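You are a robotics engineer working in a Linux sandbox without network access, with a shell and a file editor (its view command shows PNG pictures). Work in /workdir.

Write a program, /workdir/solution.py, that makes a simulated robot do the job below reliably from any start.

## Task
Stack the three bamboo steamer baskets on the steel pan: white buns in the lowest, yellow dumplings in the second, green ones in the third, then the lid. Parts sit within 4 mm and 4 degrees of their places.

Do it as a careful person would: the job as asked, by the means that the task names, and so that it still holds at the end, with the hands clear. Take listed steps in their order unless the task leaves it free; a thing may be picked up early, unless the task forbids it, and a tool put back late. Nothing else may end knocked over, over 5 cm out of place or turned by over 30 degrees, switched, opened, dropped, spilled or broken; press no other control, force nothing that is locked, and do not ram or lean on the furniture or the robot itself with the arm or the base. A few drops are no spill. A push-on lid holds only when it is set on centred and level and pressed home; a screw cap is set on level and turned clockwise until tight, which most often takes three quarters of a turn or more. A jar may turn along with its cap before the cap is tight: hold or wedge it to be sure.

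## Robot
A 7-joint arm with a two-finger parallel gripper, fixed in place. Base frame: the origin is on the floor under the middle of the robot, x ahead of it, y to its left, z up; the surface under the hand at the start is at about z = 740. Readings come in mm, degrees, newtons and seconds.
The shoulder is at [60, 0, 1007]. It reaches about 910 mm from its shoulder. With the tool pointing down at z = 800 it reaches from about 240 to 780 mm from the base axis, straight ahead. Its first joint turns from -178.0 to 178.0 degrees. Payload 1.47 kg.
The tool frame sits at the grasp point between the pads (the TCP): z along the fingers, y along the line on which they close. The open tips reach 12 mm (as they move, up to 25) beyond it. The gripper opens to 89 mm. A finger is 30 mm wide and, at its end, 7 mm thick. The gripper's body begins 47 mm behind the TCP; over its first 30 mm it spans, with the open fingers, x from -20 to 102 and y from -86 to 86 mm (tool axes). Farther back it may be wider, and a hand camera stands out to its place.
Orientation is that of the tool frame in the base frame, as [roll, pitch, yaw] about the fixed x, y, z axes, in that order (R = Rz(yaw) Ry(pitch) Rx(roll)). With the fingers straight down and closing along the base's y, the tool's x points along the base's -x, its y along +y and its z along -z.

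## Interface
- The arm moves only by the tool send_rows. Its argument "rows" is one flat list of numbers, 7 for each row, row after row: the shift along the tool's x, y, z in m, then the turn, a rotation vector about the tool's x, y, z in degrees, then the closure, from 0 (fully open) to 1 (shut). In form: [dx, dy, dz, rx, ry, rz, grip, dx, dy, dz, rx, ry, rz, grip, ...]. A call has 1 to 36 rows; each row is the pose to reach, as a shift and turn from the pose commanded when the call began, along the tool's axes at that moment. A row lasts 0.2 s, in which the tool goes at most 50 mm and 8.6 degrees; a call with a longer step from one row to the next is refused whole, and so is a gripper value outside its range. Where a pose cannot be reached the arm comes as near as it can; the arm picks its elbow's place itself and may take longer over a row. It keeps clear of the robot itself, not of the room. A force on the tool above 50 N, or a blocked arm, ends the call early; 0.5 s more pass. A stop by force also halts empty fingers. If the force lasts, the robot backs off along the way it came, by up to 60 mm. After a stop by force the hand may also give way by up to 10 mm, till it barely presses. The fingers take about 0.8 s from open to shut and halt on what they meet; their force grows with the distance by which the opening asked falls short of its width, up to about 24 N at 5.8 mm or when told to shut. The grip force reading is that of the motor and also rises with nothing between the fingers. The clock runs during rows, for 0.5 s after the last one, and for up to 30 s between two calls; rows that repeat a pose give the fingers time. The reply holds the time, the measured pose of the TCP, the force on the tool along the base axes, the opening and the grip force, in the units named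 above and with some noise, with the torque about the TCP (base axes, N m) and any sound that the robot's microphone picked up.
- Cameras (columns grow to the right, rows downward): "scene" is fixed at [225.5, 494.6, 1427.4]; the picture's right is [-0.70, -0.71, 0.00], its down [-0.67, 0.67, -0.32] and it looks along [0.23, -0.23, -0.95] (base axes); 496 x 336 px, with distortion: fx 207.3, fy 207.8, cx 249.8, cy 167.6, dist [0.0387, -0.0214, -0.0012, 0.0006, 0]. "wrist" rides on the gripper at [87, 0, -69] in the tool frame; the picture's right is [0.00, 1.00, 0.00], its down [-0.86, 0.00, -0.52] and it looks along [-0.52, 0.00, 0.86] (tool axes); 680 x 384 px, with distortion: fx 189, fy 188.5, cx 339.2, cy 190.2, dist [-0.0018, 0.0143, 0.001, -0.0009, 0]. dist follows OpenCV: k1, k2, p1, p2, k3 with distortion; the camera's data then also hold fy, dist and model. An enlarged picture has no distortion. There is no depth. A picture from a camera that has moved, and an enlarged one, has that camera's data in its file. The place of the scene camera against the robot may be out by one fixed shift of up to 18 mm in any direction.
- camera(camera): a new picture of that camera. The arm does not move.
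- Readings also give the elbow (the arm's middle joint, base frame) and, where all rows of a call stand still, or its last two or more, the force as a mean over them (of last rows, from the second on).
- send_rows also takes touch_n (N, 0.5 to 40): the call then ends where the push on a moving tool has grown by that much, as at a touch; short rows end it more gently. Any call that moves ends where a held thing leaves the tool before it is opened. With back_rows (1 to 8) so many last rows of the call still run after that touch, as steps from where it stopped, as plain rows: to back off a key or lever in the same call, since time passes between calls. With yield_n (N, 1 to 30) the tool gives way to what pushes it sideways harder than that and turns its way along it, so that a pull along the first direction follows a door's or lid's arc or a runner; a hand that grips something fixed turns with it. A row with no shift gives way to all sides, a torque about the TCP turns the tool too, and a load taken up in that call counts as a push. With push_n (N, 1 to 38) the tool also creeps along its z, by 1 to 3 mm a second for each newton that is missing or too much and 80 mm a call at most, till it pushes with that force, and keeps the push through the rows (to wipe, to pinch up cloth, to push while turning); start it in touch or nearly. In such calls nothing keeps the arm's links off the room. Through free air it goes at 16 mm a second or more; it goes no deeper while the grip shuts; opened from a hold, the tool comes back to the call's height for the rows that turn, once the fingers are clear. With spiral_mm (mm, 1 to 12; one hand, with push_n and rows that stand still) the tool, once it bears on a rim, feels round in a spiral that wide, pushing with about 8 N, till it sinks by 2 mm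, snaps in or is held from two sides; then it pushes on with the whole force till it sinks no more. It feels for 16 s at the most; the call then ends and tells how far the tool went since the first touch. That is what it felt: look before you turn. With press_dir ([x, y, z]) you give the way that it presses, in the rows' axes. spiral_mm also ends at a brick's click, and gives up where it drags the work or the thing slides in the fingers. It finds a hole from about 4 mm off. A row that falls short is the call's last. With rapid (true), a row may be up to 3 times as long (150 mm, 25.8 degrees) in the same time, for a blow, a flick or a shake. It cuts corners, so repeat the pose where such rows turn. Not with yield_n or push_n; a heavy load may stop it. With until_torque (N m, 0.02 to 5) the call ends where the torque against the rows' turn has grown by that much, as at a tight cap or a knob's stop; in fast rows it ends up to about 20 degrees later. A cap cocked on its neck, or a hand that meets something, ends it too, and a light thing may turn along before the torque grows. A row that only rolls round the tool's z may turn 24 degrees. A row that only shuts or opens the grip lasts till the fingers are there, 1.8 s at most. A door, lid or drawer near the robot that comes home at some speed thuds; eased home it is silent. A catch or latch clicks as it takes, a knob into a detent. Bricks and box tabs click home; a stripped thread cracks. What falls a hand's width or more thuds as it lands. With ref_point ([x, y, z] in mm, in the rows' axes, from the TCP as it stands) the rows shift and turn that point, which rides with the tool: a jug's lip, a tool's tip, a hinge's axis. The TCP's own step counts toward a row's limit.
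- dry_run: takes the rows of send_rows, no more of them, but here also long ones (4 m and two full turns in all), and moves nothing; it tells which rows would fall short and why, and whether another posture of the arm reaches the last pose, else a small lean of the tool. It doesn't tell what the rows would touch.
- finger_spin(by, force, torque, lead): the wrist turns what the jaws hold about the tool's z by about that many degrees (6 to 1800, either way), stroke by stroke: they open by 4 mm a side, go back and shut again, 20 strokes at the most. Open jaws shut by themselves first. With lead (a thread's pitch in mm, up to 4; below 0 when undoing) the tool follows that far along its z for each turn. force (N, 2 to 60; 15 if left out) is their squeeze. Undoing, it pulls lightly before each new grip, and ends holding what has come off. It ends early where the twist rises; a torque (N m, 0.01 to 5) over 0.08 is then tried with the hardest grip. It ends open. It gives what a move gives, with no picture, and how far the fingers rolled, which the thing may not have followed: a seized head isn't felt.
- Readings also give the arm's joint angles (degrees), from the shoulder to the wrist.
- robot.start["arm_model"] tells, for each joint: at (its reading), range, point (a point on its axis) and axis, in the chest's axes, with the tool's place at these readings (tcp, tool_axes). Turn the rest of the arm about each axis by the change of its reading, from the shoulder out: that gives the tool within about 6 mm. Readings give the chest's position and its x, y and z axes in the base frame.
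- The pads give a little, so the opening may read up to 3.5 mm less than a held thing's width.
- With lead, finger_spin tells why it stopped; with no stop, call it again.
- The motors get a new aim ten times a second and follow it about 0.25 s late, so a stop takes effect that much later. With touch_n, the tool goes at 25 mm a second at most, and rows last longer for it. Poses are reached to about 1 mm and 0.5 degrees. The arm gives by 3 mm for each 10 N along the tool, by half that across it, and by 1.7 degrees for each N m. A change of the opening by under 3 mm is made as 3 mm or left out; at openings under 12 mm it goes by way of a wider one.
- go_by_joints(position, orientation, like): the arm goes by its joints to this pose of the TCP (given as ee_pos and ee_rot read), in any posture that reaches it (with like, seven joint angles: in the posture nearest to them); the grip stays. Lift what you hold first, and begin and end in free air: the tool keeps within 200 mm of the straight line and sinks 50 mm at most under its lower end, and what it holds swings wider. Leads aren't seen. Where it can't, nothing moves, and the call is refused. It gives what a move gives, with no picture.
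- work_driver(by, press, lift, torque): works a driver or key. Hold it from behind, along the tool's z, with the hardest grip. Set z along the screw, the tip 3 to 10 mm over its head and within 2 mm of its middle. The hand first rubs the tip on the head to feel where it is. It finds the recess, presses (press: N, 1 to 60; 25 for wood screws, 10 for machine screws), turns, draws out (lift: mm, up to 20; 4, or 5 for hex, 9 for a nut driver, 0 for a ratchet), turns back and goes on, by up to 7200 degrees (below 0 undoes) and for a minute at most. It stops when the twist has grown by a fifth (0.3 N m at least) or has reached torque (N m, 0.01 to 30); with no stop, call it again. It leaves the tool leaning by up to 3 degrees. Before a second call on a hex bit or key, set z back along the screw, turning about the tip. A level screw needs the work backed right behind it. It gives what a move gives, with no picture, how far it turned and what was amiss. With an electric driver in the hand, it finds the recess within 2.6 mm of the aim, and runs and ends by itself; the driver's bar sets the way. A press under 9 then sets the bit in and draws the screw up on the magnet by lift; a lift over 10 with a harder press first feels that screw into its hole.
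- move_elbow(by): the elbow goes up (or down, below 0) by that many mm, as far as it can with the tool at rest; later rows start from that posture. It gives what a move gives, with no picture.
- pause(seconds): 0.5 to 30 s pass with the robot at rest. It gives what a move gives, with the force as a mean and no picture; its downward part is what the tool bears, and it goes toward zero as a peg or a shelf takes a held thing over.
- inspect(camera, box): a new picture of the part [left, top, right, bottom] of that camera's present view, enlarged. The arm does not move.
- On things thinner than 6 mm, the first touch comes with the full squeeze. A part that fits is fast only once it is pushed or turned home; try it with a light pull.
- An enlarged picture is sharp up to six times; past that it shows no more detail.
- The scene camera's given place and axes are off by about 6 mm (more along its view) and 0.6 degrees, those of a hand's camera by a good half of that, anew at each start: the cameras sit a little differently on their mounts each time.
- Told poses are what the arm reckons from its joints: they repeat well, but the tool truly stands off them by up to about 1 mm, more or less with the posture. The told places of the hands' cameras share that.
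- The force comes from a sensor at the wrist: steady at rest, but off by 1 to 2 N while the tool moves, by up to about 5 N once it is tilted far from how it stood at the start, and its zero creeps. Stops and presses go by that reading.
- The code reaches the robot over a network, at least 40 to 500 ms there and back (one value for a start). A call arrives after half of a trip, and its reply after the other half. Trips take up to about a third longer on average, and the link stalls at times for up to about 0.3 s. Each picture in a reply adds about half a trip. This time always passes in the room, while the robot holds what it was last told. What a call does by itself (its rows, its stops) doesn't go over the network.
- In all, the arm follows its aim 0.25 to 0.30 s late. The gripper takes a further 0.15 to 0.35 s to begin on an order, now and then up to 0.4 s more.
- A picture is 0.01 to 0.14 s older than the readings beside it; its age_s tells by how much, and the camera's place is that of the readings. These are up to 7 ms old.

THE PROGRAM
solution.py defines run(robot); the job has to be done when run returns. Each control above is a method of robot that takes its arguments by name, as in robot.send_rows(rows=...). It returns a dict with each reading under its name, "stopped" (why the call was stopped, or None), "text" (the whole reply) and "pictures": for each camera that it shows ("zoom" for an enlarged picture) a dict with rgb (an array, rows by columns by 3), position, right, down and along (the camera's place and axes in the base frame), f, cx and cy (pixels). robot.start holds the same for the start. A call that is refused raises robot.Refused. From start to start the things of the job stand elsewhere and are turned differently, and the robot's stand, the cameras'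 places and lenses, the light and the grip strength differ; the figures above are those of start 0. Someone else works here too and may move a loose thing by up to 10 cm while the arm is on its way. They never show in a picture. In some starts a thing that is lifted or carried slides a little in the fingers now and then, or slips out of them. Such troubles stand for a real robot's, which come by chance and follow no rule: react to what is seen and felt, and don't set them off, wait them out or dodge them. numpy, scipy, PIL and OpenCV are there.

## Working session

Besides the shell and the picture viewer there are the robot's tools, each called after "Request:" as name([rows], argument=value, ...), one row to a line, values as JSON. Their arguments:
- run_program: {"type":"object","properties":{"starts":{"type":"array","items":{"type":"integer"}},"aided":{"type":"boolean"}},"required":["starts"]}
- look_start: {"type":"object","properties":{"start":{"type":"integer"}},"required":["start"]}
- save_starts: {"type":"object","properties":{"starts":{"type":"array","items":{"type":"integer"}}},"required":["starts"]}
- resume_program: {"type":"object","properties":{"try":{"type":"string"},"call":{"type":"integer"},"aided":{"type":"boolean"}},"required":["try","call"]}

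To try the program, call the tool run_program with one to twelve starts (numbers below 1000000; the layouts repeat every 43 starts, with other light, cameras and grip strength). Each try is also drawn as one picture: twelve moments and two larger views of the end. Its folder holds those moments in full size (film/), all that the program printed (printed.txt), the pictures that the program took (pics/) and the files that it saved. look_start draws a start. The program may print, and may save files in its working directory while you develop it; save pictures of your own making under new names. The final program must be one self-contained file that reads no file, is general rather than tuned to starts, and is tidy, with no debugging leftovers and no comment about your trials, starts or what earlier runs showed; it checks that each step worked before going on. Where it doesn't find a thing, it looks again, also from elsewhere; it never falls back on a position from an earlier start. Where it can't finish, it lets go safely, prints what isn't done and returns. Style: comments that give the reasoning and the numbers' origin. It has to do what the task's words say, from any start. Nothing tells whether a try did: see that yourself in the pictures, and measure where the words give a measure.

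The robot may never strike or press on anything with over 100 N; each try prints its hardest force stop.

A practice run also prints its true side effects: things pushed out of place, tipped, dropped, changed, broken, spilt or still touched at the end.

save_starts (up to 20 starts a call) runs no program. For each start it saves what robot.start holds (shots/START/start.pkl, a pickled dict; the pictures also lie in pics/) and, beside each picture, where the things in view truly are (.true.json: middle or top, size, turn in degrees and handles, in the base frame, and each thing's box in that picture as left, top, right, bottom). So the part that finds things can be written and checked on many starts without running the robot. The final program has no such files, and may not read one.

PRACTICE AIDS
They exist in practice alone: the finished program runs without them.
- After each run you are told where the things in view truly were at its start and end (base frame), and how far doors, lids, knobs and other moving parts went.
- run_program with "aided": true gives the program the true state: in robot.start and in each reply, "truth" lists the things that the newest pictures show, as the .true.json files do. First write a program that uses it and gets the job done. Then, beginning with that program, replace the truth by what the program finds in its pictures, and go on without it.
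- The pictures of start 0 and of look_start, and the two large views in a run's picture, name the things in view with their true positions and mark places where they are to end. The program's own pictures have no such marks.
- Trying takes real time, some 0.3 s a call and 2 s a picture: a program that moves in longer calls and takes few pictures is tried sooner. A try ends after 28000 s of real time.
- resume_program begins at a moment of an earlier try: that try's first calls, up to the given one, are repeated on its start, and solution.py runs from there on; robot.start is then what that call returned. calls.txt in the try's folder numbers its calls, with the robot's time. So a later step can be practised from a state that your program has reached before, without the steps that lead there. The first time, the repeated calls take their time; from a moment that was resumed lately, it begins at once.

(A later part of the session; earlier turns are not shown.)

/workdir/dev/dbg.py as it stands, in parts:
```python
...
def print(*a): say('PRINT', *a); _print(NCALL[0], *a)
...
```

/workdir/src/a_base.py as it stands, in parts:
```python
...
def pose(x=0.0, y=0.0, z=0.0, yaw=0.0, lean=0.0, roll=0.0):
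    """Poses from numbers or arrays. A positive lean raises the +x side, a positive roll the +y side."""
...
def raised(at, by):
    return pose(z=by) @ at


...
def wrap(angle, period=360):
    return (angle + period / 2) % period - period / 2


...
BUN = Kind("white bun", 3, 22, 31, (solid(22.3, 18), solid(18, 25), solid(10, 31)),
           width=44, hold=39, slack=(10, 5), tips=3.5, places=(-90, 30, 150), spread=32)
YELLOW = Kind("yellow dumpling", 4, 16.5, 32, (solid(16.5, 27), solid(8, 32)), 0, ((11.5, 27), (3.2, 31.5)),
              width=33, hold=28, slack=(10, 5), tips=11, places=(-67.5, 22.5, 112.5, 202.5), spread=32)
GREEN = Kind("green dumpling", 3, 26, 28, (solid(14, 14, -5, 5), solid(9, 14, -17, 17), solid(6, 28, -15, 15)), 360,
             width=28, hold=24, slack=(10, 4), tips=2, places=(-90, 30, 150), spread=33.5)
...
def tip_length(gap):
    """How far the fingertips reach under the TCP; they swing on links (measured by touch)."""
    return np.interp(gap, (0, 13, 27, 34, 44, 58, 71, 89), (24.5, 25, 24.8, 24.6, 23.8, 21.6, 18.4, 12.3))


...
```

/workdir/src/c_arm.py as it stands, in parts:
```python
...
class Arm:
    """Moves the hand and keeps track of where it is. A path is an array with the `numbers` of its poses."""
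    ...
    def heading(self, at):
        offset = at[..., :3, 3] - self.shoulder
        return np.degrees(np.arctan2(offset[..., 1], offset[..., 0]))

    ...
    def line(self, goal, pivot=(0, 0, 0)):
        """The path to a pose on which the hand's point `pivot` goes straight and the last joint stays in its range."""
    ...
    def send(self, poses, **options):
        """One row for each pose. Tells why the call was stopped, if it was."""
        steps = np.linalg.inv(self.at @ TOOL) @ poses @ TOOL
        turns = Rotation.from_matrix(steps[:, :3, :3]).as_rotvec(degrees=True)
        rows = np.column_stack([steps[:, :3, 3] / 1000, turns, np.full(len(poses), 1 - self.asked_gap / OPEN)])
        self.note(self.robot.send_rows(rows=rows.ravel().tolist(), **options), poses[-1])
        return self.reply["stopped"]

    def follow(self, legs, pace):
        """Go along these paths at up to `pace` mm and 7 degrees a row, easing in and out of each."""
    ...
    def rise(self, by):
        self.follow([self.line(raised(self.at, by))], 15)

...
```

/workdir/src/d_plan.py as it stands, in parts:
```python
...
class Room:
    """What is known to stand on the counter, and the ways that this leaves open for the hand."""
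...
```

```bash
cd /workdir; cat runs/014_start0/trace.txt
```

```text
5 scan [277.5 570.2 740. ] [('pan', 484, 452), ('lid', 354, 316), ('tray', 264, 574), ('bun', 301, 623), ('bun', 375, 619), ('bun', 278, 694), ('open', 327, 557), ('open', 256, 565), ('open', 189, 581), ('open', 230, 631), ('cres', 227, 461), ('cres', 276, 501), ('cres', 162, 516)]
16 cal [4, 4, 4, 4, 4] miss 0.09 [2.16, 0.19, -3.93, -0.44, 0.01, 0.01] cast [ 0.  -4.  -1.2]
25 scan [410.2 400.  740. ] [('tray', 264, 574), ('bun', 301, 623), ('bun', 375, 619), ('bun', 278, 694), ('open', 327, 557), ('open', 256, 565), ('open', 189, 581), ('open', 230, 631), ('cres', 227, 461), ('cres', 276, 501), ('cres', 162, 516), ('pan', 488, 453), ('pan', 667, -5), ('lid', 359, 313), ('basket', 492, 199), ('basket', 721, 121), ('basket', 641, 317)]
27 fetch pan [489.3 453.7 740.  172.5] err [ 0.3 -0.3  0. ] yaw -0.5 tilt 0.0/0
29 review basket top err [ 0.  -0.2  0. ] yaw -0.5 tilt 0.0/0
31 fetch basket [721.6 122.6 740.  -58.4] err [-0.4  0.6  0.5] yaw 0.6 tilt 0.0/0
35   down short 0.1  [-0.1, -0.3, 0.0] [670.7 162.9 793.6  51.5   0.3  -0. ] tw 37 st 556 xy 0.5
36 took basket [670.7 162.9 793.8  51.5   0.3  -0. ] tw 37 st 556 gap 7.5 F 24.0
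38 hold 7.5 24.3 err [ 0.4 -0.5 -0.1] yaw -0.3 tilt 0.8/1
41   down short 3.1 touch [0.1, -0.3, 0.1] [425.2 439.2 839.9 102.6   0.2  -0.5] tw 52 st 499 xy 0.4
45 review basket top err [ 0.6 -0.4  0. ] yaw -0.5 tilt 0.0/0 
     miss 2.0 err [-0.1 -0.5  1.1] yaw -0.3 tilt 2.0/0
47 review bun top err [-0.3 -0.2  0.5] yaw -0.3 tilt 0.0/0
49 fetch bun [278.2 696.7 744.    0. ] err [0.2 0.7 0.5] yaw 0.0 tilt 0.0/0
54   down short 0.1  [-0.1, -0.4, -0.1] [279.  691.6 772.9 -74.7  -4.7   0.2] tw -147 st 632 xy 0.6
55 took bun [279.4 691.6 773.8 -74.7  -4.7   0.3] tw -147 st 632 gap 38.4 F 3.3
58 hold 38.1 3.3 err [-0.2 -1.6  1. ] yaw 0.0 tilt 0.1/0
61   down short 0.4  [0.3, -0.2, 0.1] [485.2 428.2 827.   82.4  -4.9  -0. ] tw 37 st 549 xy 0.5
65 review bun top err [-0.3 -0.3  0.5] yaw -0.3 tilt 0.0/0 
     miss 2.3 err [-0.6  0.3  0.5] yaw 0.0 tilt 0.0/0
67 fetch bun [377.1 621.7 744.    0. ] err [ 0.1 -0.3  0.5] yaw 0.0 tilt 0.0/0
71   down short -0.4  [-0.2, -0.2, -0.1] [381.  614.9 774.6 120.   20.   -0.3] tw 58 st 576 xy 0.3
72 took bun [381.  614.8 775.1 120.1  20.   -0.3] tw 58 st 576 gap 40.1 F 2.1
74 hold 39.4 2.0 err [-1.  -0.3  0.3] yaw 0.0 tilt 5.0/5
77   down short -0.2  [-0.2, -0.2, -0.3] [467.8 470.9 830.6 142.5  15.    0.1] tw 93 st 558 xy 0.1
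81 review bun top err [-0.1 -0.   0.5] yaw -0.3 tilt 0.0/0 
     miss 2.3 err [-0.5  0.5  0.5] yaw 0.0 tilt 0.0/0 
     miss 0.7 err [-0.3  0.1  0.5] yaw 0.0 tilt 0.0/0
83 fetch bun [301.2 624.6 744.    0. ] err [-0.8 -0.4  0.5] yaw 0.0 tilt 0.0/0
87   down short -0.4  [-0.1, -0.2, 0.1] [302.7 624.6 772.4   0.   -4.9   0.2] tw -69 st 601 xy 0.3
88 STOP stopped in row 2: the held thing left the tool; the commanded pose is now the measured one [0.0, -0.2, 0.0] 42.2
89 took bun [302.8 624.6 773.3  -0.   -4.9   0.3] tw -69 st 601 gap 38.8 F 2.0
92 hold 38.8 1.1 err [-0.  -0.8  0.9] yaw 0.0 tilt 5.1/5
95   down short -0.4  [-0.1, -0.2, -0.3] [ 514.1  467.2  827.3 -172.6  -10.1    0.1] tw 142 st 546 xy 0.6
99 review bun top err [-0.2 -0.1  0.5] yaw -0.3 tilt 0.0/0 
     miss 2.3 err [-0.6  0.4  0.5] yaw 0.0 tilt 0.0/0 
     miss 0.7 err [-0.4 -0.   0.5] yaw 0.0 tilt 0.0/0 
     miss 2.1 err [-0.4  0.3  0.5] yaw 0.0 tilt 0.0/0
101 review basket top err [-0.4 -0.2  0.5] yaw -0.3 tilt 0.0/0
103 fetch basket [641.2 318.1 740.  -29.2] err [-0.8  0.1  0.5] yaw -0.2 tilt 0.0/0
107   down short 0.3  [-0.1, -0.1, 0.0] [630.4 253.  793.8  -9.1  -0.1   0. ] tw -33 st 549 xy 0.6
108 took basket [630.4 253.  793.7  -9.1  -0.1   0. ] tw -33 st 549 gap 7.5 F 24.3
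110 hold 7.5 24.2 err [-1.7  2.2 -1. ] yaw -0.7 tilt 0.4/0
113   down short 1.8 touch [0.4, 0.2, 0.4] [504.8 388.6 888.9  12.8   0.2   0.3] tw -28 st 529 xy 0.5
117 review basket top err [ 0.3 -0.7  0.5] yaw -0.3 tilt 0.0/0 
     miss 2.3 err [-0.2 -0.6  1.1] yaw -0.4 tilt 2.2/0
119 review open top err [ 0.  -0.6  0.5] yaw -0.4 tilt 0.0/0
121 fetch open [230.4 632.4 744.    0. ] err [0.4 0.4 0. ] yaw 0.0 tilt 0.0/0
125   down short 0.3  [0.0, -0.1, -0.2] [228.9 628.3 782.1  75.    9.9  -0. ] tw 0 st 533 xy 0.2
126 STOP stopped in row 2: the held thing left the tool; the commanded pose is now the measured one [0.0, -0.1, -0.4] 28.9
127 took open [228.7 627.6 781.5  75.    9.9  -0. ] tw 0 st 533 gap 28.9 F 0.8
129 hold 28.9 0.7 err [-1.  -0.4 -0.6] yaw 0.0 tilt 0.1/0
132   down short 0.3  [0.1, -0.2, -0.4] [482.  479.9 884.9 105.3   9.9  -0.1] tw 57 st 552 xy 0.8
136 review open top err [-0.3 -0.5  0.5] yaw -0.4 tilt 0.0/0 
     miss 0.7 err [-1.1 -0.   0. ] yaw 0.0 tilt 0.0/0
138 fetch open [328.5 558.  744.    0. ] err [-0.5  0.   0. ] yaw 0.0 tilt 0.0/0
142   down short 0.0  [0.3, -0.3, -0.1] [329.8 557.9 779.8 120.3   0.1   0. ] tw 56 st 544 xy 0.2
143 took open [329.8 557.9 780.  120.3   0.1   0. ] tw 56 st 544 gap 28.9 F 2.2
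145 hold 28.9 2.3 err [ 0.1 -0.9  0.7] yaw 0.0 tilt 0.2/0
148   down short 0.0  [0.2, -0.3, -0.1] [498.5 421.3 882.6 105.1   0.1   0.2] tw 61 st 546 xy 0.4
152 review open top err [-0.1 -0.1  0.5] yaw -0.4 tilt 0.0/0 
     miss 0.1 err [-0.8  0.1  0. ] yaw 0.0 tilt 0.0/0 
     miss 0.7 err [-0.7  0.4  0. ] yaw 0.0 tilt 0.0/0
154 fetch open [256.8 565.8 744.    0. ] err [-1.2 -0.2  0. ] yaw 0.0 tilt 0.0/0
158   down short 0.0  [0.1, 0.0, -0.1] [257.6 562.8 779.8  74.9  -0.1  -0.1] tw 4 st 521 xy 0.8
159 STOP stopped in row 2: the held thing left the tool; the commanded pose is now the measured one [0.2, -0.1, -0.3] 28.6
160 took open [257.5 562.9 780.3  75.   -0.1  -0.1] tw 4 st 521 gap 28.6 F 0.7
162 hold 28.6 1.0 err [1. 0. 1.] yaw 0.0 tilt 0.1/0
165   down short -0.2  [0.3, 0.1, -0.1] [456.3 443.6 882.4  14.7  -0.1   0. ] tw -34 st 533 xy 0.2
169 review open top err [ 0.1 -0.6  0.5] yaw -0.4 tilt 0.0/0 
     miss 0.1 err [-0.8 -0.5  0. ] yaw 0.0 tilt 0.0/0 
     miss 1.1 err [-0.8 -0.4  0. ] yaw 0.0 tilt 0.0/0 
     miss 0.7 err [-0.6 -0.1  0. ] yaw 0.0 tilt 0.0/0
171 fetch open [189.2 581.5 744.    0. ] err [0.2 0.5 0. ] yaw 0.0 tilt 0.0/0
175   down short -0.1  [0.3, 0.0, 0.0] [186.4 570.6 783.   74.9  19.9  -0. ] tw -3 st 429 xy 0.6
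176 took open [186.1 570.5 783.7  74.9  20.   -0. ] tw -3 st 429 gap 28.9 F 2.3
178 hold 28.9 2.8 err [ 0.2 -1.   0.7] yaw 0.0 tilt 0.3/0
181   down short 0.2  [0.3, 0.2, 0.1] [511.5 466.9 886.1 -30.4  19.9   0.4] tw -76 st 567 xy 0.8
185 review open top err [-0.1 -1.   0.5] yaw -0.4 tilt 0.0/0 
     miss 3.2 err [-0.3 -0.7  0. ] yaw 0.0 tilt 0.0/0 
     miss 1.1 err [-1.1 -0.7  0. ] yaw 0.0 tilt 0.0/0 
     miss 1.5 err [-1.  -0.3  0. ] yaw 0.0 tilt 0.0/0 
     miss 0.7 err [-0.8 -0.5  0. ] yaw 0.0 tilt 0.0/0
187   down short -0.2  [0.2, -0.1, 0.1] [496.9 418.6 881.6 105.   -0.1   0. ] tw 61 st 543 xy 0.3
188 took open [496.9 418.6 881.9 105.   -0.1   0. ] tw 61 st 543 gap 28.9 F 2.2
190 hold 28.9 1.7 err [-0.6 -0.4  0.3] yaw 0.0 tilt 4.9/5
193   down short -0.7  [0.1, 0.1, -0.2] [499.  418.9 882.7 105.    5.1  -0.2] tw 61 st 533 xy 0.4
197 review open top err [-0.  -0.3  0.5] yaw -0.4 tilt 0.0/0 
     miss 0.4 err [-0.7  0.2  0. ] yaw 0.0 tilt 0.0/0 
     miss 1.1 err [-1.  -0.1  0. ] yaw 0.0 tilt 0.0/0 
     miss 1.6 err [-0.9  0.3  0. ] yaw 0.0 tilt 0.0/0 
     miss 0.6 err [-0.7  0.1  0. ] yaw 0.0 tilt 0.0/0
199 review basket top err [-0.1 -0.2  0.5] yaw -0.4 tilt 0.0/0
201 fetch basket [492.5 200.  740.  -44.2] err [-0.5  1.   0.5] yaw -0.2 tilt 0.0/0
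205   down short -0.1  [0.2, 0.0, -0.2] [453.8 252.  793.4  35.5   0.1  -0. ] tw 3 st 392 xy 0.2
206 took basket [453.8 252.  793.5  36.    0.1  -0. ] tw 3 st 392 gap 6.8 F 24.2
208 hold 6.8 23.8 err [-0.8 -0.   0.5] yaw 0.3 tilt 0.7/0
211   down short 3.6 touch [0.2, 0.1, 0.2] [428.8 471.7 937.5  72.3  -0.1  -0.2] tw 20 st 552 xy 0.5
215 review basket top err [ 0.1 -0.6  0.5] yaw -0.4 tilt 0.0/0 
     miss 2.7 err [-0.  -0.6  1.1] yaw -0.4 tilt 2.7/0
217 review cres top err [-0.1 -0.4  0.5] yaw -0.4 tilt 0.0/0
219 fetch cres [277.5 501.6 744.  -46.6] err [-0.5  0.6  0. ] yaw 0.4 tilt 0.0/0
223   down short 0.5  [0.1, 0.0, 1.1] [279.4 501.4 767.8 132.8   0.    0.1] tw 66 st 472 xy 0.5
224 took cres [279.7 502.1 768.6 132.8  -0.1   0.1] tw 66 st 473 gap 24.5 F 2.1
227 hold 24.5 2.6 err [-0.  -0.1 -3.4] yaw -1.6 tilt 10.2/12
230   down short -0.3  [0.5, 0.1, -0.4] [516.7 464.1 924.4 -67.5  -0.1  10.2] tw -113 st 556 xy 0.0
234 review cres top err [-0.2 -0.7  0.5] yaw -0.4 tilt 0.0/0 
     miss 1.9 err [-0.7 -0.8  0. ] yaw -0.0 tilt 0.0/0
236 fetch cres [164.7 517.5 744.  -34.8] err [-0.3  0.5  0. ] yaw 0.2 tilt 0.0/0
240   down short 0.8  [0.4, 0.0, -0.1] [164.6 517.7 768.1 -35.1  -0.   -0.1] tw -114 st 453 xy 0.1
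241 took cres [164.3 517.6 768.5 -35.1  -0.   -0.1] tw -114 st 452 gap 25.2 F 2.8
243 hold 24.8 2.0 err [-2.2 -2.1 -3.2] yaw -1.6 tilt 9.9/15
246   down short -0.4  [0.4, 0.0, -0.2] [486.8 424.3 924.3  -7.5  -0.4  -9.9] tw -52 st 587 xy 0.2
250 review cres top err [-0.1 -0.6  0.5] yaw -0.4 tilt 0.0/0 
     miss 1.9 err [0.2 0.1 0. ] yaw -0.6 tilt 0.0/0 
     miss 1.8 err [-0.6 -0.8  0. ] yaw -0.0 tilt 0.0/0
252 fetch cres [233.7 466.6 744.  -22.7] err [-0.3 -0.4  0. ] yaw 0.3 tilt 0.0/0
256   down short 1.1 touch [0.5, 0.1, 0.4] [235.5 467.2 768.4 156.7   0.1  -0.5] tw 87 st 421 xy 0.7
258 STOP stopped in row 2: the held thing left the tool; the commanded pose is now the measured one [0.5, 0.0, -0.2] 24.5
259 took cres [235.4 467.  770.4 156.7   0.1  -0.4] tw 87 st 421 gap 24.5 F 0.5
261 hold 24.5 0.7 err [-1.  -1.4 -0.2] yaw -0.6 tilt 10.3/11
264   down short -0.1  [0.5, 0.1, -0.1] [467.4 470.3 924.6  52.5  -0.    9.8] tw 3 st 573 xy 0.7
268 review cres top err [-0.2 -0.5  0.5] yaw -0.4 tilt 0.0/0 
     miss 1.7 err [0.1 0.3 0. ] yaw -0.8 tilt 0.0/0 
     miss 1.9 err [-0.7 -0.6  0. ] yaw -0.3 tilt 0.0/0 
     miss 2.4 err [-0.1  0.3  0. ] yaw -0.7 tilt 0.0/0
270 review lid top err [-0.4 -0.4  0.5] yaw -0.4 tilt 0.0/0
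272 fetch lid [359.  311.2 740.  131.6] err [0.  0.2 0.5] yaw 0.6 tilt 0.0/0
276   down short -0.2  [0.4, 0.0, -0.1] [359.3 311.2 797.3  56.7   0.2   0.1] tw 11 st 357 xy 0.1
277 took lid [359.2 311.3 797.4  56.7   0.1  -0.1] tw 11 st 357 gap 25.5 F 24.1
279 hold 25.5 24.2 err [-0.1 -0.2 -0.7] yaw 0.5 tilt 0.3/0
282   down short 1.9 touch [0.7, 0.3, 0.5] [491.5 453.9 990.2  97.4  -0.    0. ] tw 51 st 596 xy 1.1
286 review lid top err [-0.2 -0.4  0.5] yaw -0.4 tilt 0.0/0 
     miss 1.7 err [-0.8 -0.3 -0.2] yaw -0.1 tilt 1.3/0
286 PRINT Done: the steamer is stacked and closed.
```

View /workdir/runs/014_start0/film.png

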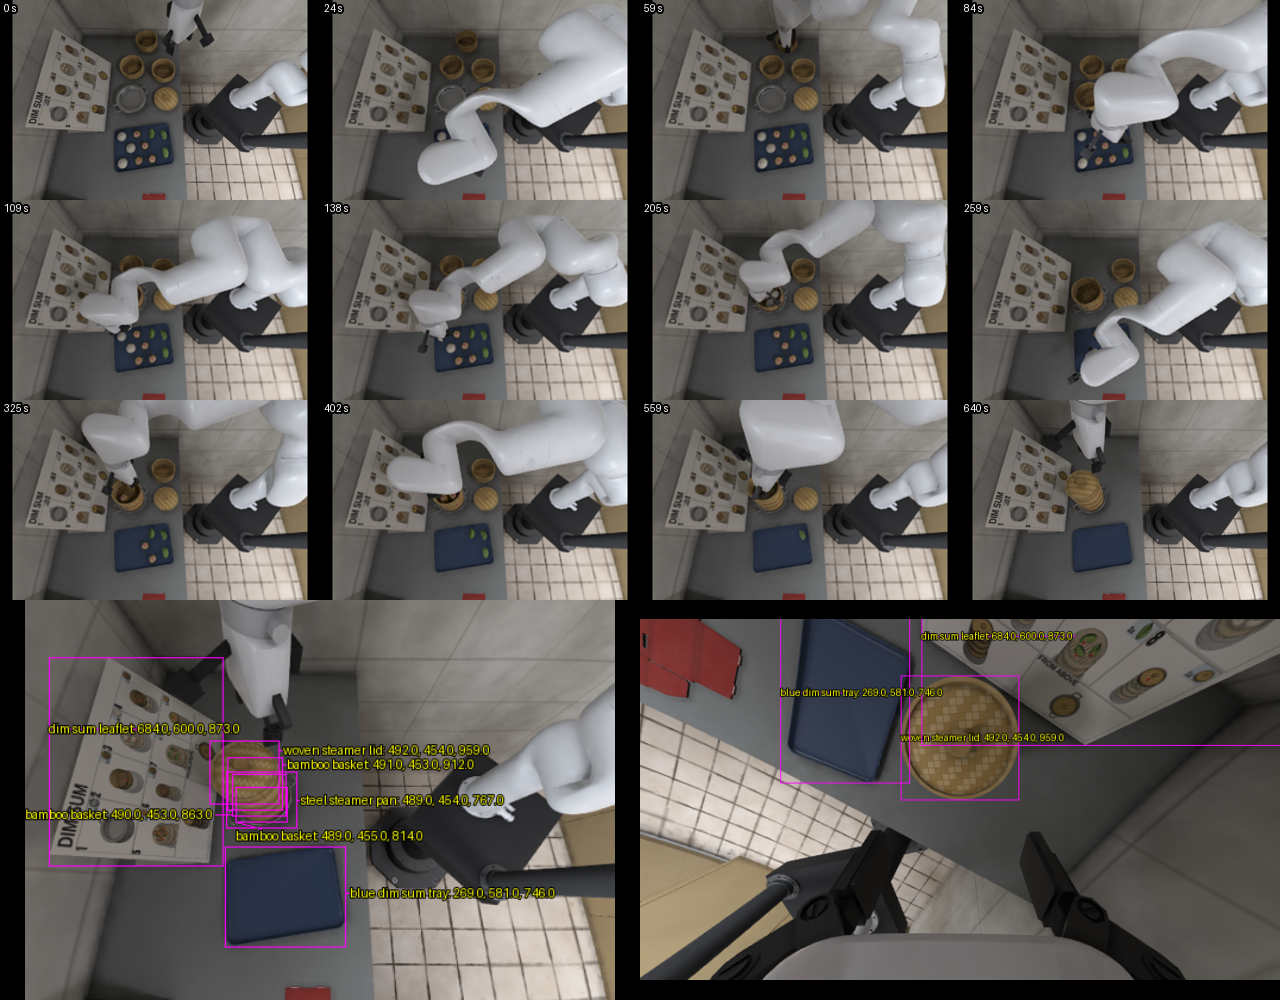

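```bash
cd /workdir; ls runs/014_start0; sed -n '120,132p;140,146p;156,162p' runs/014_start0/calls.txt | cut -c1-300; cat dev/e3.py dev/e4.py dev/e5.py | head -120
```

```text
calls.txt
film
film.png
log.pkl
pics
printed.txt
solution.py
trace.txt
120 255.2 s send_rows
121 255.3 s inspect
122 259.4 s send_rows
123 259.5 s inspect
124 262.8 s send_rows
125 267.3 s send_rows
126 269.6 s send_rows
127 270.7 s send_rows
128 276.1 s send_rows
129 276.2 s inspect
130 276.5 s inspect
131 278.1 s send_rows
132 284.9 s send_rows
140 298.3 s inspect
141 301.6 s send_rows
142 306.1 s send_rows
143 307.6 s send_rows
144 312.4 s send_rows
145 312.6 s inspect
146 312.9 s inspect
156 335.1 s inspect
157 338.4 s send_rows
158 343.1 s send_rows
159 345.4 s send_rows
160 346.5 s send_rows
161 351.5 s send_rows
162 351.7 s inspect
def run(robot):
    a=A(robot)
    a.go([300,400,1000],tool(-40))
    a.go([250,450,850],tool(-135))
    G=lambda w:1-w/88.8
    for name,w,sq in (('bun',44,(1.5,3,5)),('open',33,(1,2,3,5)),('cres',28,(2,3,5))):
        for t,s in zip(truth(robot.start,name),sq):
            P=np.array(t['centre']); yaw=t['yaw']-180 if name=='cres' else -135
            a.go([P[0],P[1],820],tool(yaw),g=G(w+10))
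            if name=='cres':
                x=a.R[:,0]; a.go(P-87*x+[0,0,70]); a.zoom(P,60); a.go([P[0],P[1],820])
            a.go([P[0],P[1],744+25+(9 if name=='cres' and s==5 else 4)],hold=2)
            r=a.go(g=G(w-s),hold=4)
            r2=a.go(a.p+[0,0,30],hold=2)
            r3=robot.pause(seconds=2)
            print(name,s,r['finger_gap'],r['grasp_force'],'lift',r2['finger_gap'],r2['grasp_force'],r3['finger_gap'],r3['grasp_force'],r3['force'],end=' ')
            print([(q['centre'][2],q['tilt'],q['size']) for q in truth(r3,name) if np.linalg.norm((np.array(q['centre'])-P)[:2])<30])
            a.go(a.p-[0,0,30],step=15)
            a.go(g=G(w+10),hold=2)
            a.go([P[0],P[1],820])
    pickle.dump(a.log,open('log.pkl','wb'))
def run(robot):
    a=A(robot); a.n=400
    a.go([300,400,1000],tool(-40))
    a.go([250,450,850],tool(-135))
    G=lambda w:1-w/88.8
    t=truth(robot.start,'cres')[0]; P=np.array(t['centre']); w=28
    for h,s in ((1.5,3),(1.5,6),(4,3),(4,6),(4,9),(9,6),(9,9),(9,12)):
            yaw=t['yaw']-180
            a.go([P[0],P[1],800],tool(yaw),g=G(w+10))
            a.go([P[0],P[1],744+25+h],hold=2)
            r=a.go(g=G(w-s),hold=6)
            z=robot.inspect(camera='wrist',box=[280,230,400,298])
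            r2=a.go(a.p+[0,0,12],hold=2)
            r3=robot.pause(seconds=2)
            q=[q for q in truth(r3,'cres') if np.linalg.norm((np.array(q['centre'])-P)[:2])<30][0]
            print(h,s,r['ee_pos'],r['finger_gap'],r['grasp_force'],'lift',r2['finger_gap'],r2['grasp_force'],r3['finger_gap'],r3['grasp_force'],r3['force'],q['centre'],q['yaw'],q['tilt'],q['size'])
            a.go(a.p-[0,0,12],step=15)
            a.go(g=G(w+10),hold=2)
            a.go([P[0],P[1],800])
            P=np.array(q['centre'])
    pickle.dump(a.log,open('log.pkl','wb'))
def run(robot):
    a=A(robot); a.n=60
    a.go([400,300,1000],tool(-40))
    a.go([450,250,950],tool(-135))
    G=lambda w:1-w/88.8
    pan=np.array(truth(robot.start,'pan')[0]['centre'])
    B=sorted(truth(robot.start,'basket'),key=lambda t:t['centre'][0])
    top=794
    def show(r,n): print('   truth',[(q['centre'],q['yaw'],q['tilt'],q['foot_top_z']) for q in truth(r,n)])
    for k,(t,off) in enumerate(zip(B,((0,0),(3,0),(0,6)))):
        P=np.array(t['centre'])
        R=tool(-135); y=R[:,1]*-65.5   # grip point from centre
        a.go(P+y+[0,0,top+60-768],R,g=G(30))
        a.go([*(P+y)[:2],797-3],hold=1)
        r=a.go(g=1,hold=4); print('grip',r['finger_gap'],r['grasp_force'],r['force'])
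        robot.camera(camera='wrist')
        r=a.go(a.p+[0,0,top-740+25],hold=2); print('lift',r['finger_gap'],r['grasp_force'],r['force'],r['wrist_torque'])
        r=robot.camera(camera='wrist'); show(r,'basket')
        if k==0:
            z=robot.inspect(camera='scene',box=[120,130,240,210])
        r=a.go([*(pan+y)[:2]+off,a.p[2]],step=25,hold=1)
        r=a.go(a.p-[0,0,45],step=2,touch_n=4); print('down',r['ee_pos'],r['force'],r['wrist_torque'],(pan+y)[:2]+off)
        r=a.go(g=G(30),hold=3)
        a.go(a.p+[0,0,70])
        a.go([pan[0]-45,pan[1]-45,top+57+130])
        a.zoom([pan[0],pan[1],top+50],170); r=robot.camera(camera='scene'); show(r,'basket')
        top=max(q['foot_top_z'][1] for q in truth(r,'basket'))
        if k==0:
            a.go([pan[0],pan[1],top+30],g=G(44))
            r=a.go(a.p-[0,0,70],step=2,touch_n=3); print('floor',r['ee_pos'][2]-23.8,top)
            a.go(a.p+[0,0,100])
    t=truth(robot.start,'lid')[0]; P=np.array(t['centre'])
    a.go([P[0],P[1],top+60],g=G(45))
    a.go([P[0]-60,P[1]-60,830]); a.zoom([P[0],P[1],775],150)
    a.go([P[0]+30,P[1]+30,850]); a.zoom([P[0],P[1],775],150)
    a.go([P[0],P[1],820])
    r=a.go(a.p-[0,0,40],step=2,touch_n=3); print('lid top',r['ee_pos'][2]-23.8)
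    a.go(a.p+[0,0,2])
    r=a.go(g=1,hold=4); print('grip',r['finger_gap'],r['grasp_force'],r['force'])
    r=a.go(a.p+[0,0,top-740+25],hold=2); print('lift',r['ee_pos'],r['finger_gap'],r['grasp_force'],r['force'],r['wrist_torque'])
    robot.camera(camera='wrist'); robot.inspect(camera='scene',box=[120,130,240,210])
    r=a.go([*pan[:2],a.p[2]],step=25,hold=1)
    r=a.go(a.p-[0,0,45],step=2,touch_n=4); print('down',r['ee_pos'],r['force'],r['wrist_torque'])
    r=a.go(g=G(45),hold=3)
    a.go(a.p+[0,0,70])
    a.go([pan[0]-45,pan[1]-45,top+57+100]); a.zoom([pan[0],pan[1],top+25],170)
    a.go([300,200,1080]);r=robot.inspect(camera='scene',box=[90,140,200,230]); show(r,'lid')
    pickle.dump(a.log,open('log.pkl','wb'))
```

```bash
cd /workdir; cat > solution.py <<'E'
def run(robot):
    print(robot.start['text'])
    r=robot.send_rows(rows=[0,0,0,0,0,0,1-28/88.8]*2); print(r['text']); print([t for t in r['truth'] if 'open' in t['name']][:1])
    r=robot.inspect(camera='wrist',box=[280,200,400,280])
    r=robot.pause(seconds=1); print(r['grasp_force'],r['finger_gap'])
E
```

```text
(no output)
```

Request:
resume_program(try="014_start0", call=125, aided=true)

```text
start 0: the program ran to its end; ended at 272 s after 3 calls; force stops 0; side effects: ds mai0 broken; ds mai0 is still touched; picture: runs/015_start0/film.png
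truly, at the start (base frame, mm): steel steamer pan middle [489.0, 454.0, 767.0], turned -7.0 degrees; bamboo basket middle [493.0, 199.0, 768.0], turned -44.0 degrees; pork bun middle [278.0, 696.0, 759.0], turned -47.0 degrees; pork bun middle [377.0, 622.0, 759.0], turned -35.0 degrees; pork bun middle [302.0, 625.0, 759.0], turned -23.0 degrees; bamboo basket middle [642.0, 318.0, 768.0], turned -29.0 degrees; open dumpling middle [230.0, 632.0, 760.0], turned -47.0 degrees; open dumpling middle [329.0, 558.0, 760.0], turned -35.0 degrees; open dumpling middle [189.0, 581.0, 760.0], turned -23.0 degrees; open dumpling middle [258.0, 566.0, 760.0], turned -11.0 degrees; bamboo basket middle [722.0, 122.0, 768.0], turned 121.0 degrees; crescent dumpling middle [278.0, 501.0, 758.0], turned -47.0 degrees; crescent dumpling middle [163.0, 515.0, 758.0], turned -35.0 degrees; crescent dumpling middle [229.0, 460.0, 758.0], turned -23.0 degrees; woven steamer lid middle [359.0, 311.0, 766.0], turned 131.0 degrees
truly, at the end (base frame, mm): steel steamer pan middle [489.0, 454.0, 767.0], turned -7.0 degrees; bamboo basket middle [493.0, 199.0, 768.0], turned -44.0 degrees; pork bun middle [485.0, 425.0, 812.0], turned 110.0 degrees; pork bun middle [517.0, 468.0, 812.0], turned 166.0 degrees; bamboo basket middle [490.0, 453.0, 863.0], turned -6.0 degrees; open dumpling middle [230.0, 632.0, 760.0], turned -47.0 degrees; open dumpling middle [329.0, 558.0, 760.0], turned -35.0 degrees; open dumpling middle [189.0, 581.0, 760.0], turned -23.0 degrees; open dumpling middle [258.0, 566.0, 760.0], turned -11.0 degrees; bamboo basket middle [489.0, 455.0, 814.0], turned 173.0 degrees; crescent dumpling middle [163.0, 515.0, 758.0], turned -35.0 degrees; crescent dumpling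 middle [229.0, 460.0, 758.0], turned -23.0 degrees; woven steamer lid middle [359.0, 311.0, 766.0], turned 131.0 degrees; blue dim sum tray middle [265.0, 575.0, 746.0], turned -37.0 degrees; red gift box right inner wall middle [60.0, 697.0, 741.0], turned to 0.0 degrees (shut 90.0, open 0.0); red gift box right wall top middle [38.0, 718.0, 741.0], turned to 0.0 degrees (shut 90.0, open 0.0)
truly, parts that move: red gift box right inner wall turns from 90 (shut) to 0 (open) degrees: 0 at the start, 0 to 0 on the way, 0 at the end; red gift box right wall top turns from 90 (shut) to 0 (open) degrees: 0 at the start, 0 to 0 on the way, 0 at the end
time_s: 267.3
ee_pos: [228.7, 628.2, 782.3]
ee_rot: [-180.0, -9.9, 75.0]
force: [0.0, -0.1, -0.2]
wrist_torque: [0.02, 0.0, 0.0]
finger_gap: 43.2
grasp_force: 0.1
joint angles: [64.4, 42.0, 12.7, 92.3, -13.5, 37.2, 8.2]
elbow: [151.0, 216.0, 1191.0]
joints allow a turn about the tool's z of: [200.0, -210.0]
chest position: [0.2, 0.0, 1007.0]
chest axes: [[1.0, 0.0, 0.0], [0.0, 1.0, 0.0], [0.0, 0.0, 1.0]]
time_s: 269.6
ee_pos: [228.9, 627.9, 781.7]
ee_rot: [-180.0, -9.9, 75.0]
force: [0.0, -0.1, -0.4]
mean force: [0.0, -0.33, 0.29]
wrist_torque: [0.01, 0.0, -0.01]
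finger_gap: 28.9
grasp_force: 0.3
joint angles: [64.4, 42.0, 12.7, 92.5, -13.6, 37.0, 8.3]
elbow: [151.0, 216.0, 1191.0]
joints allow a turn about the tool's z of: [200.0, -210.0]
chest position: [0.2, 0.0, 1007.0]
chest axes: [[1.0, 0.0, 0.0], [0.0, 1.0, 0.0], [0.0, 0.0, 1.0]]
stopped in row 2: the held thing left the tool; the commanded pose is now the measured one
[{'name': 'open dumpling', 'centre': [230.0, 632.0, 760.0], 'size': [33.0, 32.0, 32.0], 'yaw': -47.0, 'tilt': 0, 'foot_top_z': [744.0, 776.0]}]
0.4 28.9
```

```bash
cd /workdir; cat > solution.py <<'E'
def run(robot):
    for g in (37,33.5,30.4,27.3,24):
        r=robot.send_rows(rows=[0,0,0,0,0,0,1-g/88.8]*2); print(g,r['time_s'],r['finger_gap'],r['grasp_force'],r['force'],r['stopped'])
        for i in range(3):
            r=robot.pause(seconds=.5); print('   ',r['grasp_force'],r['finger_gap'],end='')
        print()
E
```

```text
(no output)
```

Request:
resume_program(try="014_start0", call=125)

```text
start 0: the program ran to its end; ended at 294 s after 20 calls; force stops 0; side effects: ds mai0 broken; ds mai0 is still touched; picture: runs/016_start0/film.png
truly, at the start (base frame, mm): steel steamer pan middle [489.0, 454.0, 767.0], turned -7.0 degrees; bamboo basket middle [493.0, 199.0, 768.0], turned -44.0 degrees; pork bun middle [278.0, 696.0, 759.0], turned -47.0 degrees; pork bun middle [377.0, 622.0, 759.0], turned -35.0 degrees; pork bun middle [302.0, 625.0, 759.0], turned -23.0 degrees; bamboo basket middle [642.0, 318.0, 768.0], turned -29.0 degrees; open dumpling middle [230.0, 632.0, 760.0], turned -47.0 degrees; open dumpling middle [329.0, 558.0, 760.0], turned -35.0 degrees; open dumpling middle [189.0, 581.0, 760.0], turned -23.0 degrees; open dumpling middle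 [258.0, 566.0, 760.0], turned -11.0 degrees; bamboo basket middle [722.0, 122.0, 768.0], turned 121.0 degrees; crescent dumpling middle [278.0, 501.0, 758.0], turned -47.0 degrees; crescent dumpling middle [163.0, 515.0, 758.0], turned -35.0 degrees; crescent dumpling middle [229.0, 460.0, 758.0], turned -23.0 degrees; woven steamer lid middle [359.0, 311.0, 766.0], turned 131.0 degrees
truly, at the end (base frame, mm): steel steamer pan middle [489.0, 454.0, 767.0], turned -7.0 degrees; bamboo basket middle [493.0, 199.0, 768.0], turned -44.0 degrees; pork bun middle [485.0, 425.0, 812.0], turned 110.0 degrees; pork bun middle [517.0, 468.0, 812.0], turned 166.0 degrees; bamboo basket middle [490.0, 453.0, 863.0], turned -6.0 degrees; open dumpling middle [230.0, 633.0, 760.0], turned -47.0 degrees; open dumpling middle [329.0, 558.0, 760.0], turned -35.0 degrees; open dumpling middle [189.0, 581.0, 760.0], turned -23.0 degrees; open dumpling middle [258.0, 566.0, 760.0], turned -11.0 degrees; bamboo basket middle [489.0, 455.0, 814.0], turned 173.0 degrees; crescent dumpling middle [163.0, 515.0, 758.0], turned -35.0 degrees; crescent dumpling middle [229.0, 460.0, 758.0], turned -23.0 degrees; woven steamer lid middle [359.0, 311.0, 766.0], turned 131.0 degrees; blue dim sum tray middle [265.0, 575.0, 746.0], turned -37.0 degrees; red gift box right inner wall middle [60.0, 697.0, 741.0], turned to 0.0 degrees (shut 90.0, open 0.0); red gift box right wall top middle [38.0, 718.0, 741.0], turned to 0.0 degrees (shut 90.0, open 0.0)
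truly, parts that move: red gift box right inner wall turns from 90 (shut) to 0 (open) degrees: 0 at the start, 0 to 0 on the way, 0 at the end; red gift box right wall top turns from 90 (shut) to 0 (open) degrees: 0 at the start, 0 to 0 on the way, 0 at the end
37 268.6 37.1 0.0 [0.0, -0.1, -0.1] None
    0.1 37.1    0.1 37.1    0.0 37.1
33.5 273.8 33.3 0.1 [0.0, -0.1, -0.2] None
    0.0 33.3    0.0 33.3    0.0 33.3
30.4 279.0 30.3 1.4 [0.0, -0.1, 0.2] None
    1.5 30.3    1.7 30.3    1.1 30.3
27.3 284.7 26.5 0.0 [0.1, -0.1, -0.2] stopped in row 2: the held thing left the tool; the commanded pose is now the measured one
    17.3 25.2    2.7 27.9    1.0 27.5
24 290.4 24.1 0.0 [0.0, -0.1, -0.2] None
    2.4 24.5    2.1 24.5    1.8 24.5
```

```bash
cd /workdir; cat > dev/e8.py <<'E'

def run(robot):
    arm=Arm(robot); room=Room(arm); rng=np.random.default_rng(int(abs(robot.start['ee_pos'][0]*10)))
    def go(at): arm.follow([arm.line(at)],35)
    go(pose(250,450,1000,65,20)); T=robot.camera(camera='wrist')['truth']; out=[]
    for name,kind,holds in (('open',YELLOW,(32.2,31.4,30.6,29.8,29)),('bun',BUN,(43,42,41,40)),('cres',GREEN,(27,26.2,25.4,24.6))):
        for t in [t for t in T if name in t['name']]:
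            P=np.array(t['centre'],float)
            if np.hypot(P[0]-60,P[1])>700: continue
            h=arm.heading(pose(*P)); line=[]
            for hold in holds:
                yaw=h+(wrap(t['yaw']-h,180) if kind is GREEN else rng.uniform(-70,70)); lean=0 if kind is GREEN else rng.choice([0,0,10,20])
                hand=pose(P[0],P[1],744+kind.tips+14*np.sin(np.radians(lean)),yaw,lean)@pose(z=tip_length(hold))
                arm.asked_gap=kind.width+10
                arm.follow([arm.line(raised(arm.at,40))],30)
                arm.follow([arm.line(raised(hand,40))],35); arm.follow([arm.line(hand)],10)
                arm.asked_gap=hold; t0=arm.reply['time_s']; st=arm.send(np.array([arm.at]*2)); a=arm.reply
                st2=arm.send(np.array([raised(arm.at,z) for z in (3,9,18,27,33,36,36)])); b=arm.reply
                r=robot.pause(seconds=1.5)
                q=min((q for q in r['truth'] if name in q['name']),key=lambda q:np.linalg.norm(np.array(q['centre'][:2])-P[:2]))
                line.append('%g L%d %.1fs %s%.1f/%.1f %s%.1f/%.1f dz%d t%d'%(hold,lean,a['time_s']-t0,'!'*bool(st),a['finger_gap'],a['grasp_force'],'!'*bool(st2),r['finger_gap'],r['grasp_force'],q['centre'][2]-t['centre'][2]-36,q['tilt']))
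                arm.send(np.array([raised(hand,z) for z in (30,20,10,4,1,.5,.5)])); arm.asked_gap=kind.width+10; arm.send(np.array([arm.at]*2))
                q=min((q for q in arm.reply['truth'] if name in q['name']),key=lambda q:np.linalg.norm(np.array(q['centre'][:2])-P[:2]))
                P=np.array(q['centre'],float); t=dict(t,yaw=q['yaw'])
            out.append(name+' '+' | '.join(line))
    arm.rise(80)
    open('trace.txt','w').write('\n'.join(out)+'\n')
E
cat src/a_base.py src/b_vision.py src/c_arm.py src/d_plan.py dev/e8.py > solution.py
```

```text
(no output)
```

Request:
run_program(starts=[0,9,42,36], aided=true)

```text
start 0: the program ran to its end; ended at 666 s after 324 calls; force stops 0; side effects: none; picture: runs/017_start0/film.png
truly, at the start (base frame, mm): steel steamer pan middle [489.0, 454.0, 767.0], turned -7.0 degrees; bamboo basket middle [493.0, 199.0, 768.0], turned -44.0 degrees; pork bun middle [278.0, 696.0, 759.0], turned -47.0 degrees; pork bun middle [377.0, 622.0, 759.0], turned -35.0 degrees; pork bun middle [302.0, 625.0, 759.0], turned -23.0 degrees; bamboo basket middle [642.0, 318.0, 768.0], turned -29.0 degrees; open dumpling middle [230.0, 632.0, 760.0], turned -47.0 degrees; open dumpling middle [329.0, 558.0, 760.0], turned -35.0 degrees; open dumpling middle [189.0, 581.0, 760.0], turned -23.0 degrees; open dumpling middle [258.0, 566.0, 760.0], turned -11.0 degrees; bamboo basket middle [722.0, 122.0, 768.0], turned 121.0 degrees; crescent dumpling middle [278.0, 501.0, 758.0], turned -47.0 degrees; crescent dumpling middle [163.0, 515.0, 758.0], turned -35.0 degrees; crescent dumpling middle [229.0, 460.0, 758.0], turned -23.0 degrees; woven steamer lid middle [359.0, 311.0, 766.0], turned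 131.0 degrees
truly, at the end (base frame, mm): steel steamer pan middle [489.0, 454.0, 767.0], turned -7.0 degrees; bamboo basket middle [493.0, 199.0, 768.0], turned -44.0 degrees; pork bun middle [283.0, 712.0, 759.0], turned -47.0 degrees; pork bun middle [382.0, 635.0, 759.0], turned -42.0 degrees; pork bun middle [308.0, 642.0, 759.0], turned -20.0 degrees; bamboo basket middle [642.0, 318.0, 768.0], turned -29.0 degrees; open dumpling middle [234.0, 649.0, 760.0], turned -47.0 degrees; open dumpling middle [337.0, 574.0, 760.0], turned -35.0 degrees; open dumpling middle [195.0, 597.0, 760.0], turned -24.0 degrees; open dumpling middle [260.0, 582.0, 760.0], turned -11.0 degrees; bamboo basket middle [722.0, 122.0, 768.0], turned 121.0 degrees; crescent dumpling middle [282.0, 517.0, 758.0], turned -45.0 degrees; crescent dumpling middle [168.0, 532.0, 758.0], turned -34.0 degrees; crescent dumpling middle [232.0, 460.0, 758.0], turned -20.0 degrees; woven steamer lid middle [359.0, 311.0, 766.0], turned 131.0 degrees; blue dim sum tray middle [269.0, 590.0, 746.0], turned -37.0 degrees

start 9: the program ran to its end; ended at 733 s after 355 calls; force stops 0; side effects: ds mai0 broken; ds mai3 broken; picture: runs/017_start9/film.png
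truly, at the start (base frame, mm): steel steamer pan middle [419.0, 454.0, 767.0], turned -7.0 degrees; bamboo basket middle [425.0, 188.0, 768.0], turned -47.0 degrees; pork bun middle [243.0, 661.0, 759.0], turned -70.0 degrees; pork bun middle [305.0, 553.0, 759.0], turned -58.0 degrees; pork bun middle [237.0, 585.0, 759.0], turned -46.0 degrees; bamboo basket middle [563.0, 312.0, 768.0], turned -10.0 degrees; open dumpling middle [174.0, 621.0, 760.0], turned -70.0 degrees; open dumpling middle [236.0, 513.0, 760.0], turned -58.0 degrees; open dumpling middle [116.0, 590.0, 760.0], turned -46.0 degrees; open dumpling middle [173.0, 549.0, 760.0], turned -34.0 degrees; bamboo basket middle [644.0, 112.0, 768.0], turned 51.0 degrees; crescent dumpling middle [166.0, 481.0, 758.0], turned -70.0 degrees; crescent dumpling middle [66.0, 539.0, 758.0], turned -58.0 degrees; crescent dumpling middle [105.0, 463.0, 758.0], turned -46.0 degrees; woven steamer lid middle [289.0, 324.0, 766.0], turned 142.0 degrees; dim sum leaflet middle [598.0, 632.0, 873.0], turned -47.0 degrees
truly, at the end (base frame, mm): steel steamer pan middle [419.0, 454.0, 767.0], turned -7.0 degrees; bamboo basket middle [425.0, 188.0, 768.0], turned -47.0 degrees; pork bun middle [255.0, 681.0, 759.0], turned -74.0 degrees; pork bun middle [315.0, 569.0, 759.0], turned -58.0 degrees; pork bun middle [247.0, 602.0, 759.0], turned -49.0 degrees; bamboo basket middle [563.0, 312.0, 768.0], turned -10.0 degrees; open dumpling middle [189.0, 609.0, 757.0], turned -83.0 degrees; open dumpling middle [246.0, 532.0, 760.0], turned -58.0 degrees; open dumpling middle [129.0, 610.0, 760.0], turned -45.0 degrees; open dumpling middle [186.0, 565.0, 758.0], turned -30.0 degrees; bamboo basket middle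 [644.0, 112.0, 768.0], turned 51.0 degrees; crescent dumpling middle [173.0, 502.0, 758.0], turned -68.0 degrees; crescent dumpling middle [76.0, 561.0, 758.0], turned -57.0 degrees; crescent dumpling middle [105.0, 470.0, 758.0], turned -47.0 degrees; woven steamer lid middle [289.0, 324.0, 766.0], turned 142.0 degrees; blue dim sum tray middle [193.0, 575.0, 746.0], turned -61.0 degrees

start 42: the program ran to its end; ended at 713 s after 355 calls; force stops 0; side effects: none; picture: runs/017_start42/film.png
truly, at the start (base frame, mm): steel steamer pan middle [489.0, 383.0, 767.0], turned -7.0 degrees; bamboo basket middle [493.0, 139.0, 768.0], turned -45.0 degrees; pork bun middle [327.0, 609.0, 759.0], turned -67.0 degrees; pork bun middle [395.0, 505.0, 759.0], turned -55.0 degrees; pork bun middle [325.0, 533.0, 759.0], turned -43.0 degrees; bamboo basket middle [627.0, 252.0, 768.0], turned -20.0 degrees; open dumpling middle [260.0, 565.0, 760.0], turned -67.0 degrees; open dumpling middle [328.0, 461.0, 760.0], turned -55.0 degrees; open dumpling middle [205.0, 531.0, 760.0], turned -43.0 degrees; open dumpling middle [263.0, 493.0, 760.0], turned -31.0 degrees; bamboo basket middle [665.0, 85.0, 768.0], turned 9.0 degrees; crescent dumpling middle [261.0, 425.0, 758.0], turned -67.0 degrees; crescent dumpling middle [158.0, 477.0, 758.0], turned -55.0 degrees; crescent dumpling middle [201.0, 403.0, 758.0], turned -43.0 degrees; woven steamer lid middle [365.0, 244.0, 766.0], turned 134.0 degrees; blue dim sum tray middle [274.0, 499.0, 746.0], turned -57.0 degrees
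truly, at the end (base frame, mm): steel steamer pan middle [489.0, 383.0, 767.0], turned -7.0 degrees; bamboo basket middle [493.0, 139.0, 768.0], turned -45.0 degrees; pork bun middle [338.0, 623.0, 759.0], turned -62.0 degrees; pork bun middle [404.0, 516.0, 759.0], turned -51.0 degrees; pork bun middle [335.0, 546.0, 759.0], turned -44.0 degrees; bamboo basket middle [627.0, 252.0, 768.0], turned -20.0 degrees; open dumpling middle [269.0, 578.0, 760.0], turned -66.0 degrees; open dumpling middle [338.0, 474.0, 760.0], turned -60.0 degrees; open dumpling middle [216.0, 546.0, 760.0], turned -35.0 degrees; open dumpling middle [272.0, 506.0, 760.0], turned -29.0 degrees; bamboo basket middle [665.0, 85.0, 768.0], turned 9.0 degrees; crescent dumpling middle [266.0, 440.0, 758.0], turned -64.0 degrees; crescent dumpling middle [165.0, 491.0, 758.0], turned -52.0 degrees; crescent dumpling middle [202.0, 405.0, 758.0], turned -44.0 degrees; woven steamer lid middle [365.0, 244.0, 766.0], turned 134.0 degrees; blue dim sum tray middle [282.0, 515.0, 746.0], turned -57.0 degrees

start 36: the program ran to its end; ended at 817 s after 355 calls; force stops 0; side effects: none; picture: runs/017_start36/film.png
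truly, at the start (base frame, mm): steel steamer pan middle [419.0, 454.0, 767.0], turned -7.0 degrees; bamboo basket middle [403.0, 198.0, 768.0], turned -47.0 degrees; pork bun middle [238.0, 665.0, 759.0], turned -70.0 degrees; pork bun middle [300.0, 557.0, 759.0], turned -58.0 degrees; pork bun middle [232.0, 590.0, 759.0], turned -46.0 degrees; bamboo basket middle [556.0, 323.0, 768.0], turned -20.0 degrees; open dumpling middle [169.0, 626.0, 760.0], turned -70.0 degrees; open dumpling middle [230.0, 518.0, 760.0], turned -58.0 degrees; open dumpling middle [111.0, 595.0, 760.0], turned -46.0 degrees; open dumpling middle [167.0, 553.0, 760.0], turned -34.0 degrees; bamboo basket middle [588.0, 150.0, 768.0], turned 5.0 degrees; crescent dumpling middle [160.0, 486.0, 758.0], turned -70.0 degrees; crescent dumpling middle [61.0, 544.0, 758.0], turned -58.0 degrees; crescent dumpling middle [99.0, 468.0, 758.0], turned -46.0 degrees; woven steamer lid middle [286.0, 317.0, 766.0], turned 134.0 degrees
truly, at the end (base frame, mm): steel steamer pan middle [419.0, 454.0, 767.0], turned -7.0 degrees; bamboo basket middle [403.0, 198.0, 768.0], turned -47.0 degrees; pork bun middle [245.0, 681.0, 759.0], turned -67.0 degrees; pork bun middle [302.0, 574.0, 759.0], turned -61.0 degrees; pork bun middle [237.0, 608.0, 759.0], turned -46.0 degrees; bamboo basket middle [556.0, 323.0, 768.0], turned -20.0 degrees; open dumpling middle [173.0, 647.0, 760.0], turned -71.0 degrees; open dumpling middle [235.0, 536.0, 760.0], turned -59.0 degrees; open dumpling middle [117.0, 614.0, 760.0], turned -45.0 degrees; open dumpling middle [172.0, 573.0, 760.0], turned -37.0 degrees; bamboo basket middle [588.0, 150.0, 768.0], turned 5.0 degrees; crescent dumpling middle [165.0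, 504.0, 758.0], turned -67.0 degrees; crescent dumpling middle [65.0, 563.0, 758.0], turned -56.0 degrees; crescent dumpling middle [98.0, 472.0, 758.0], turned -49.0 degrees; woven steamer lid middle [286.0, 317.0, 766.0], turned 134.0 degrees; blue dim sum tray middle [184.0, 578.0, 746.0], turned -61.0 degrees
```

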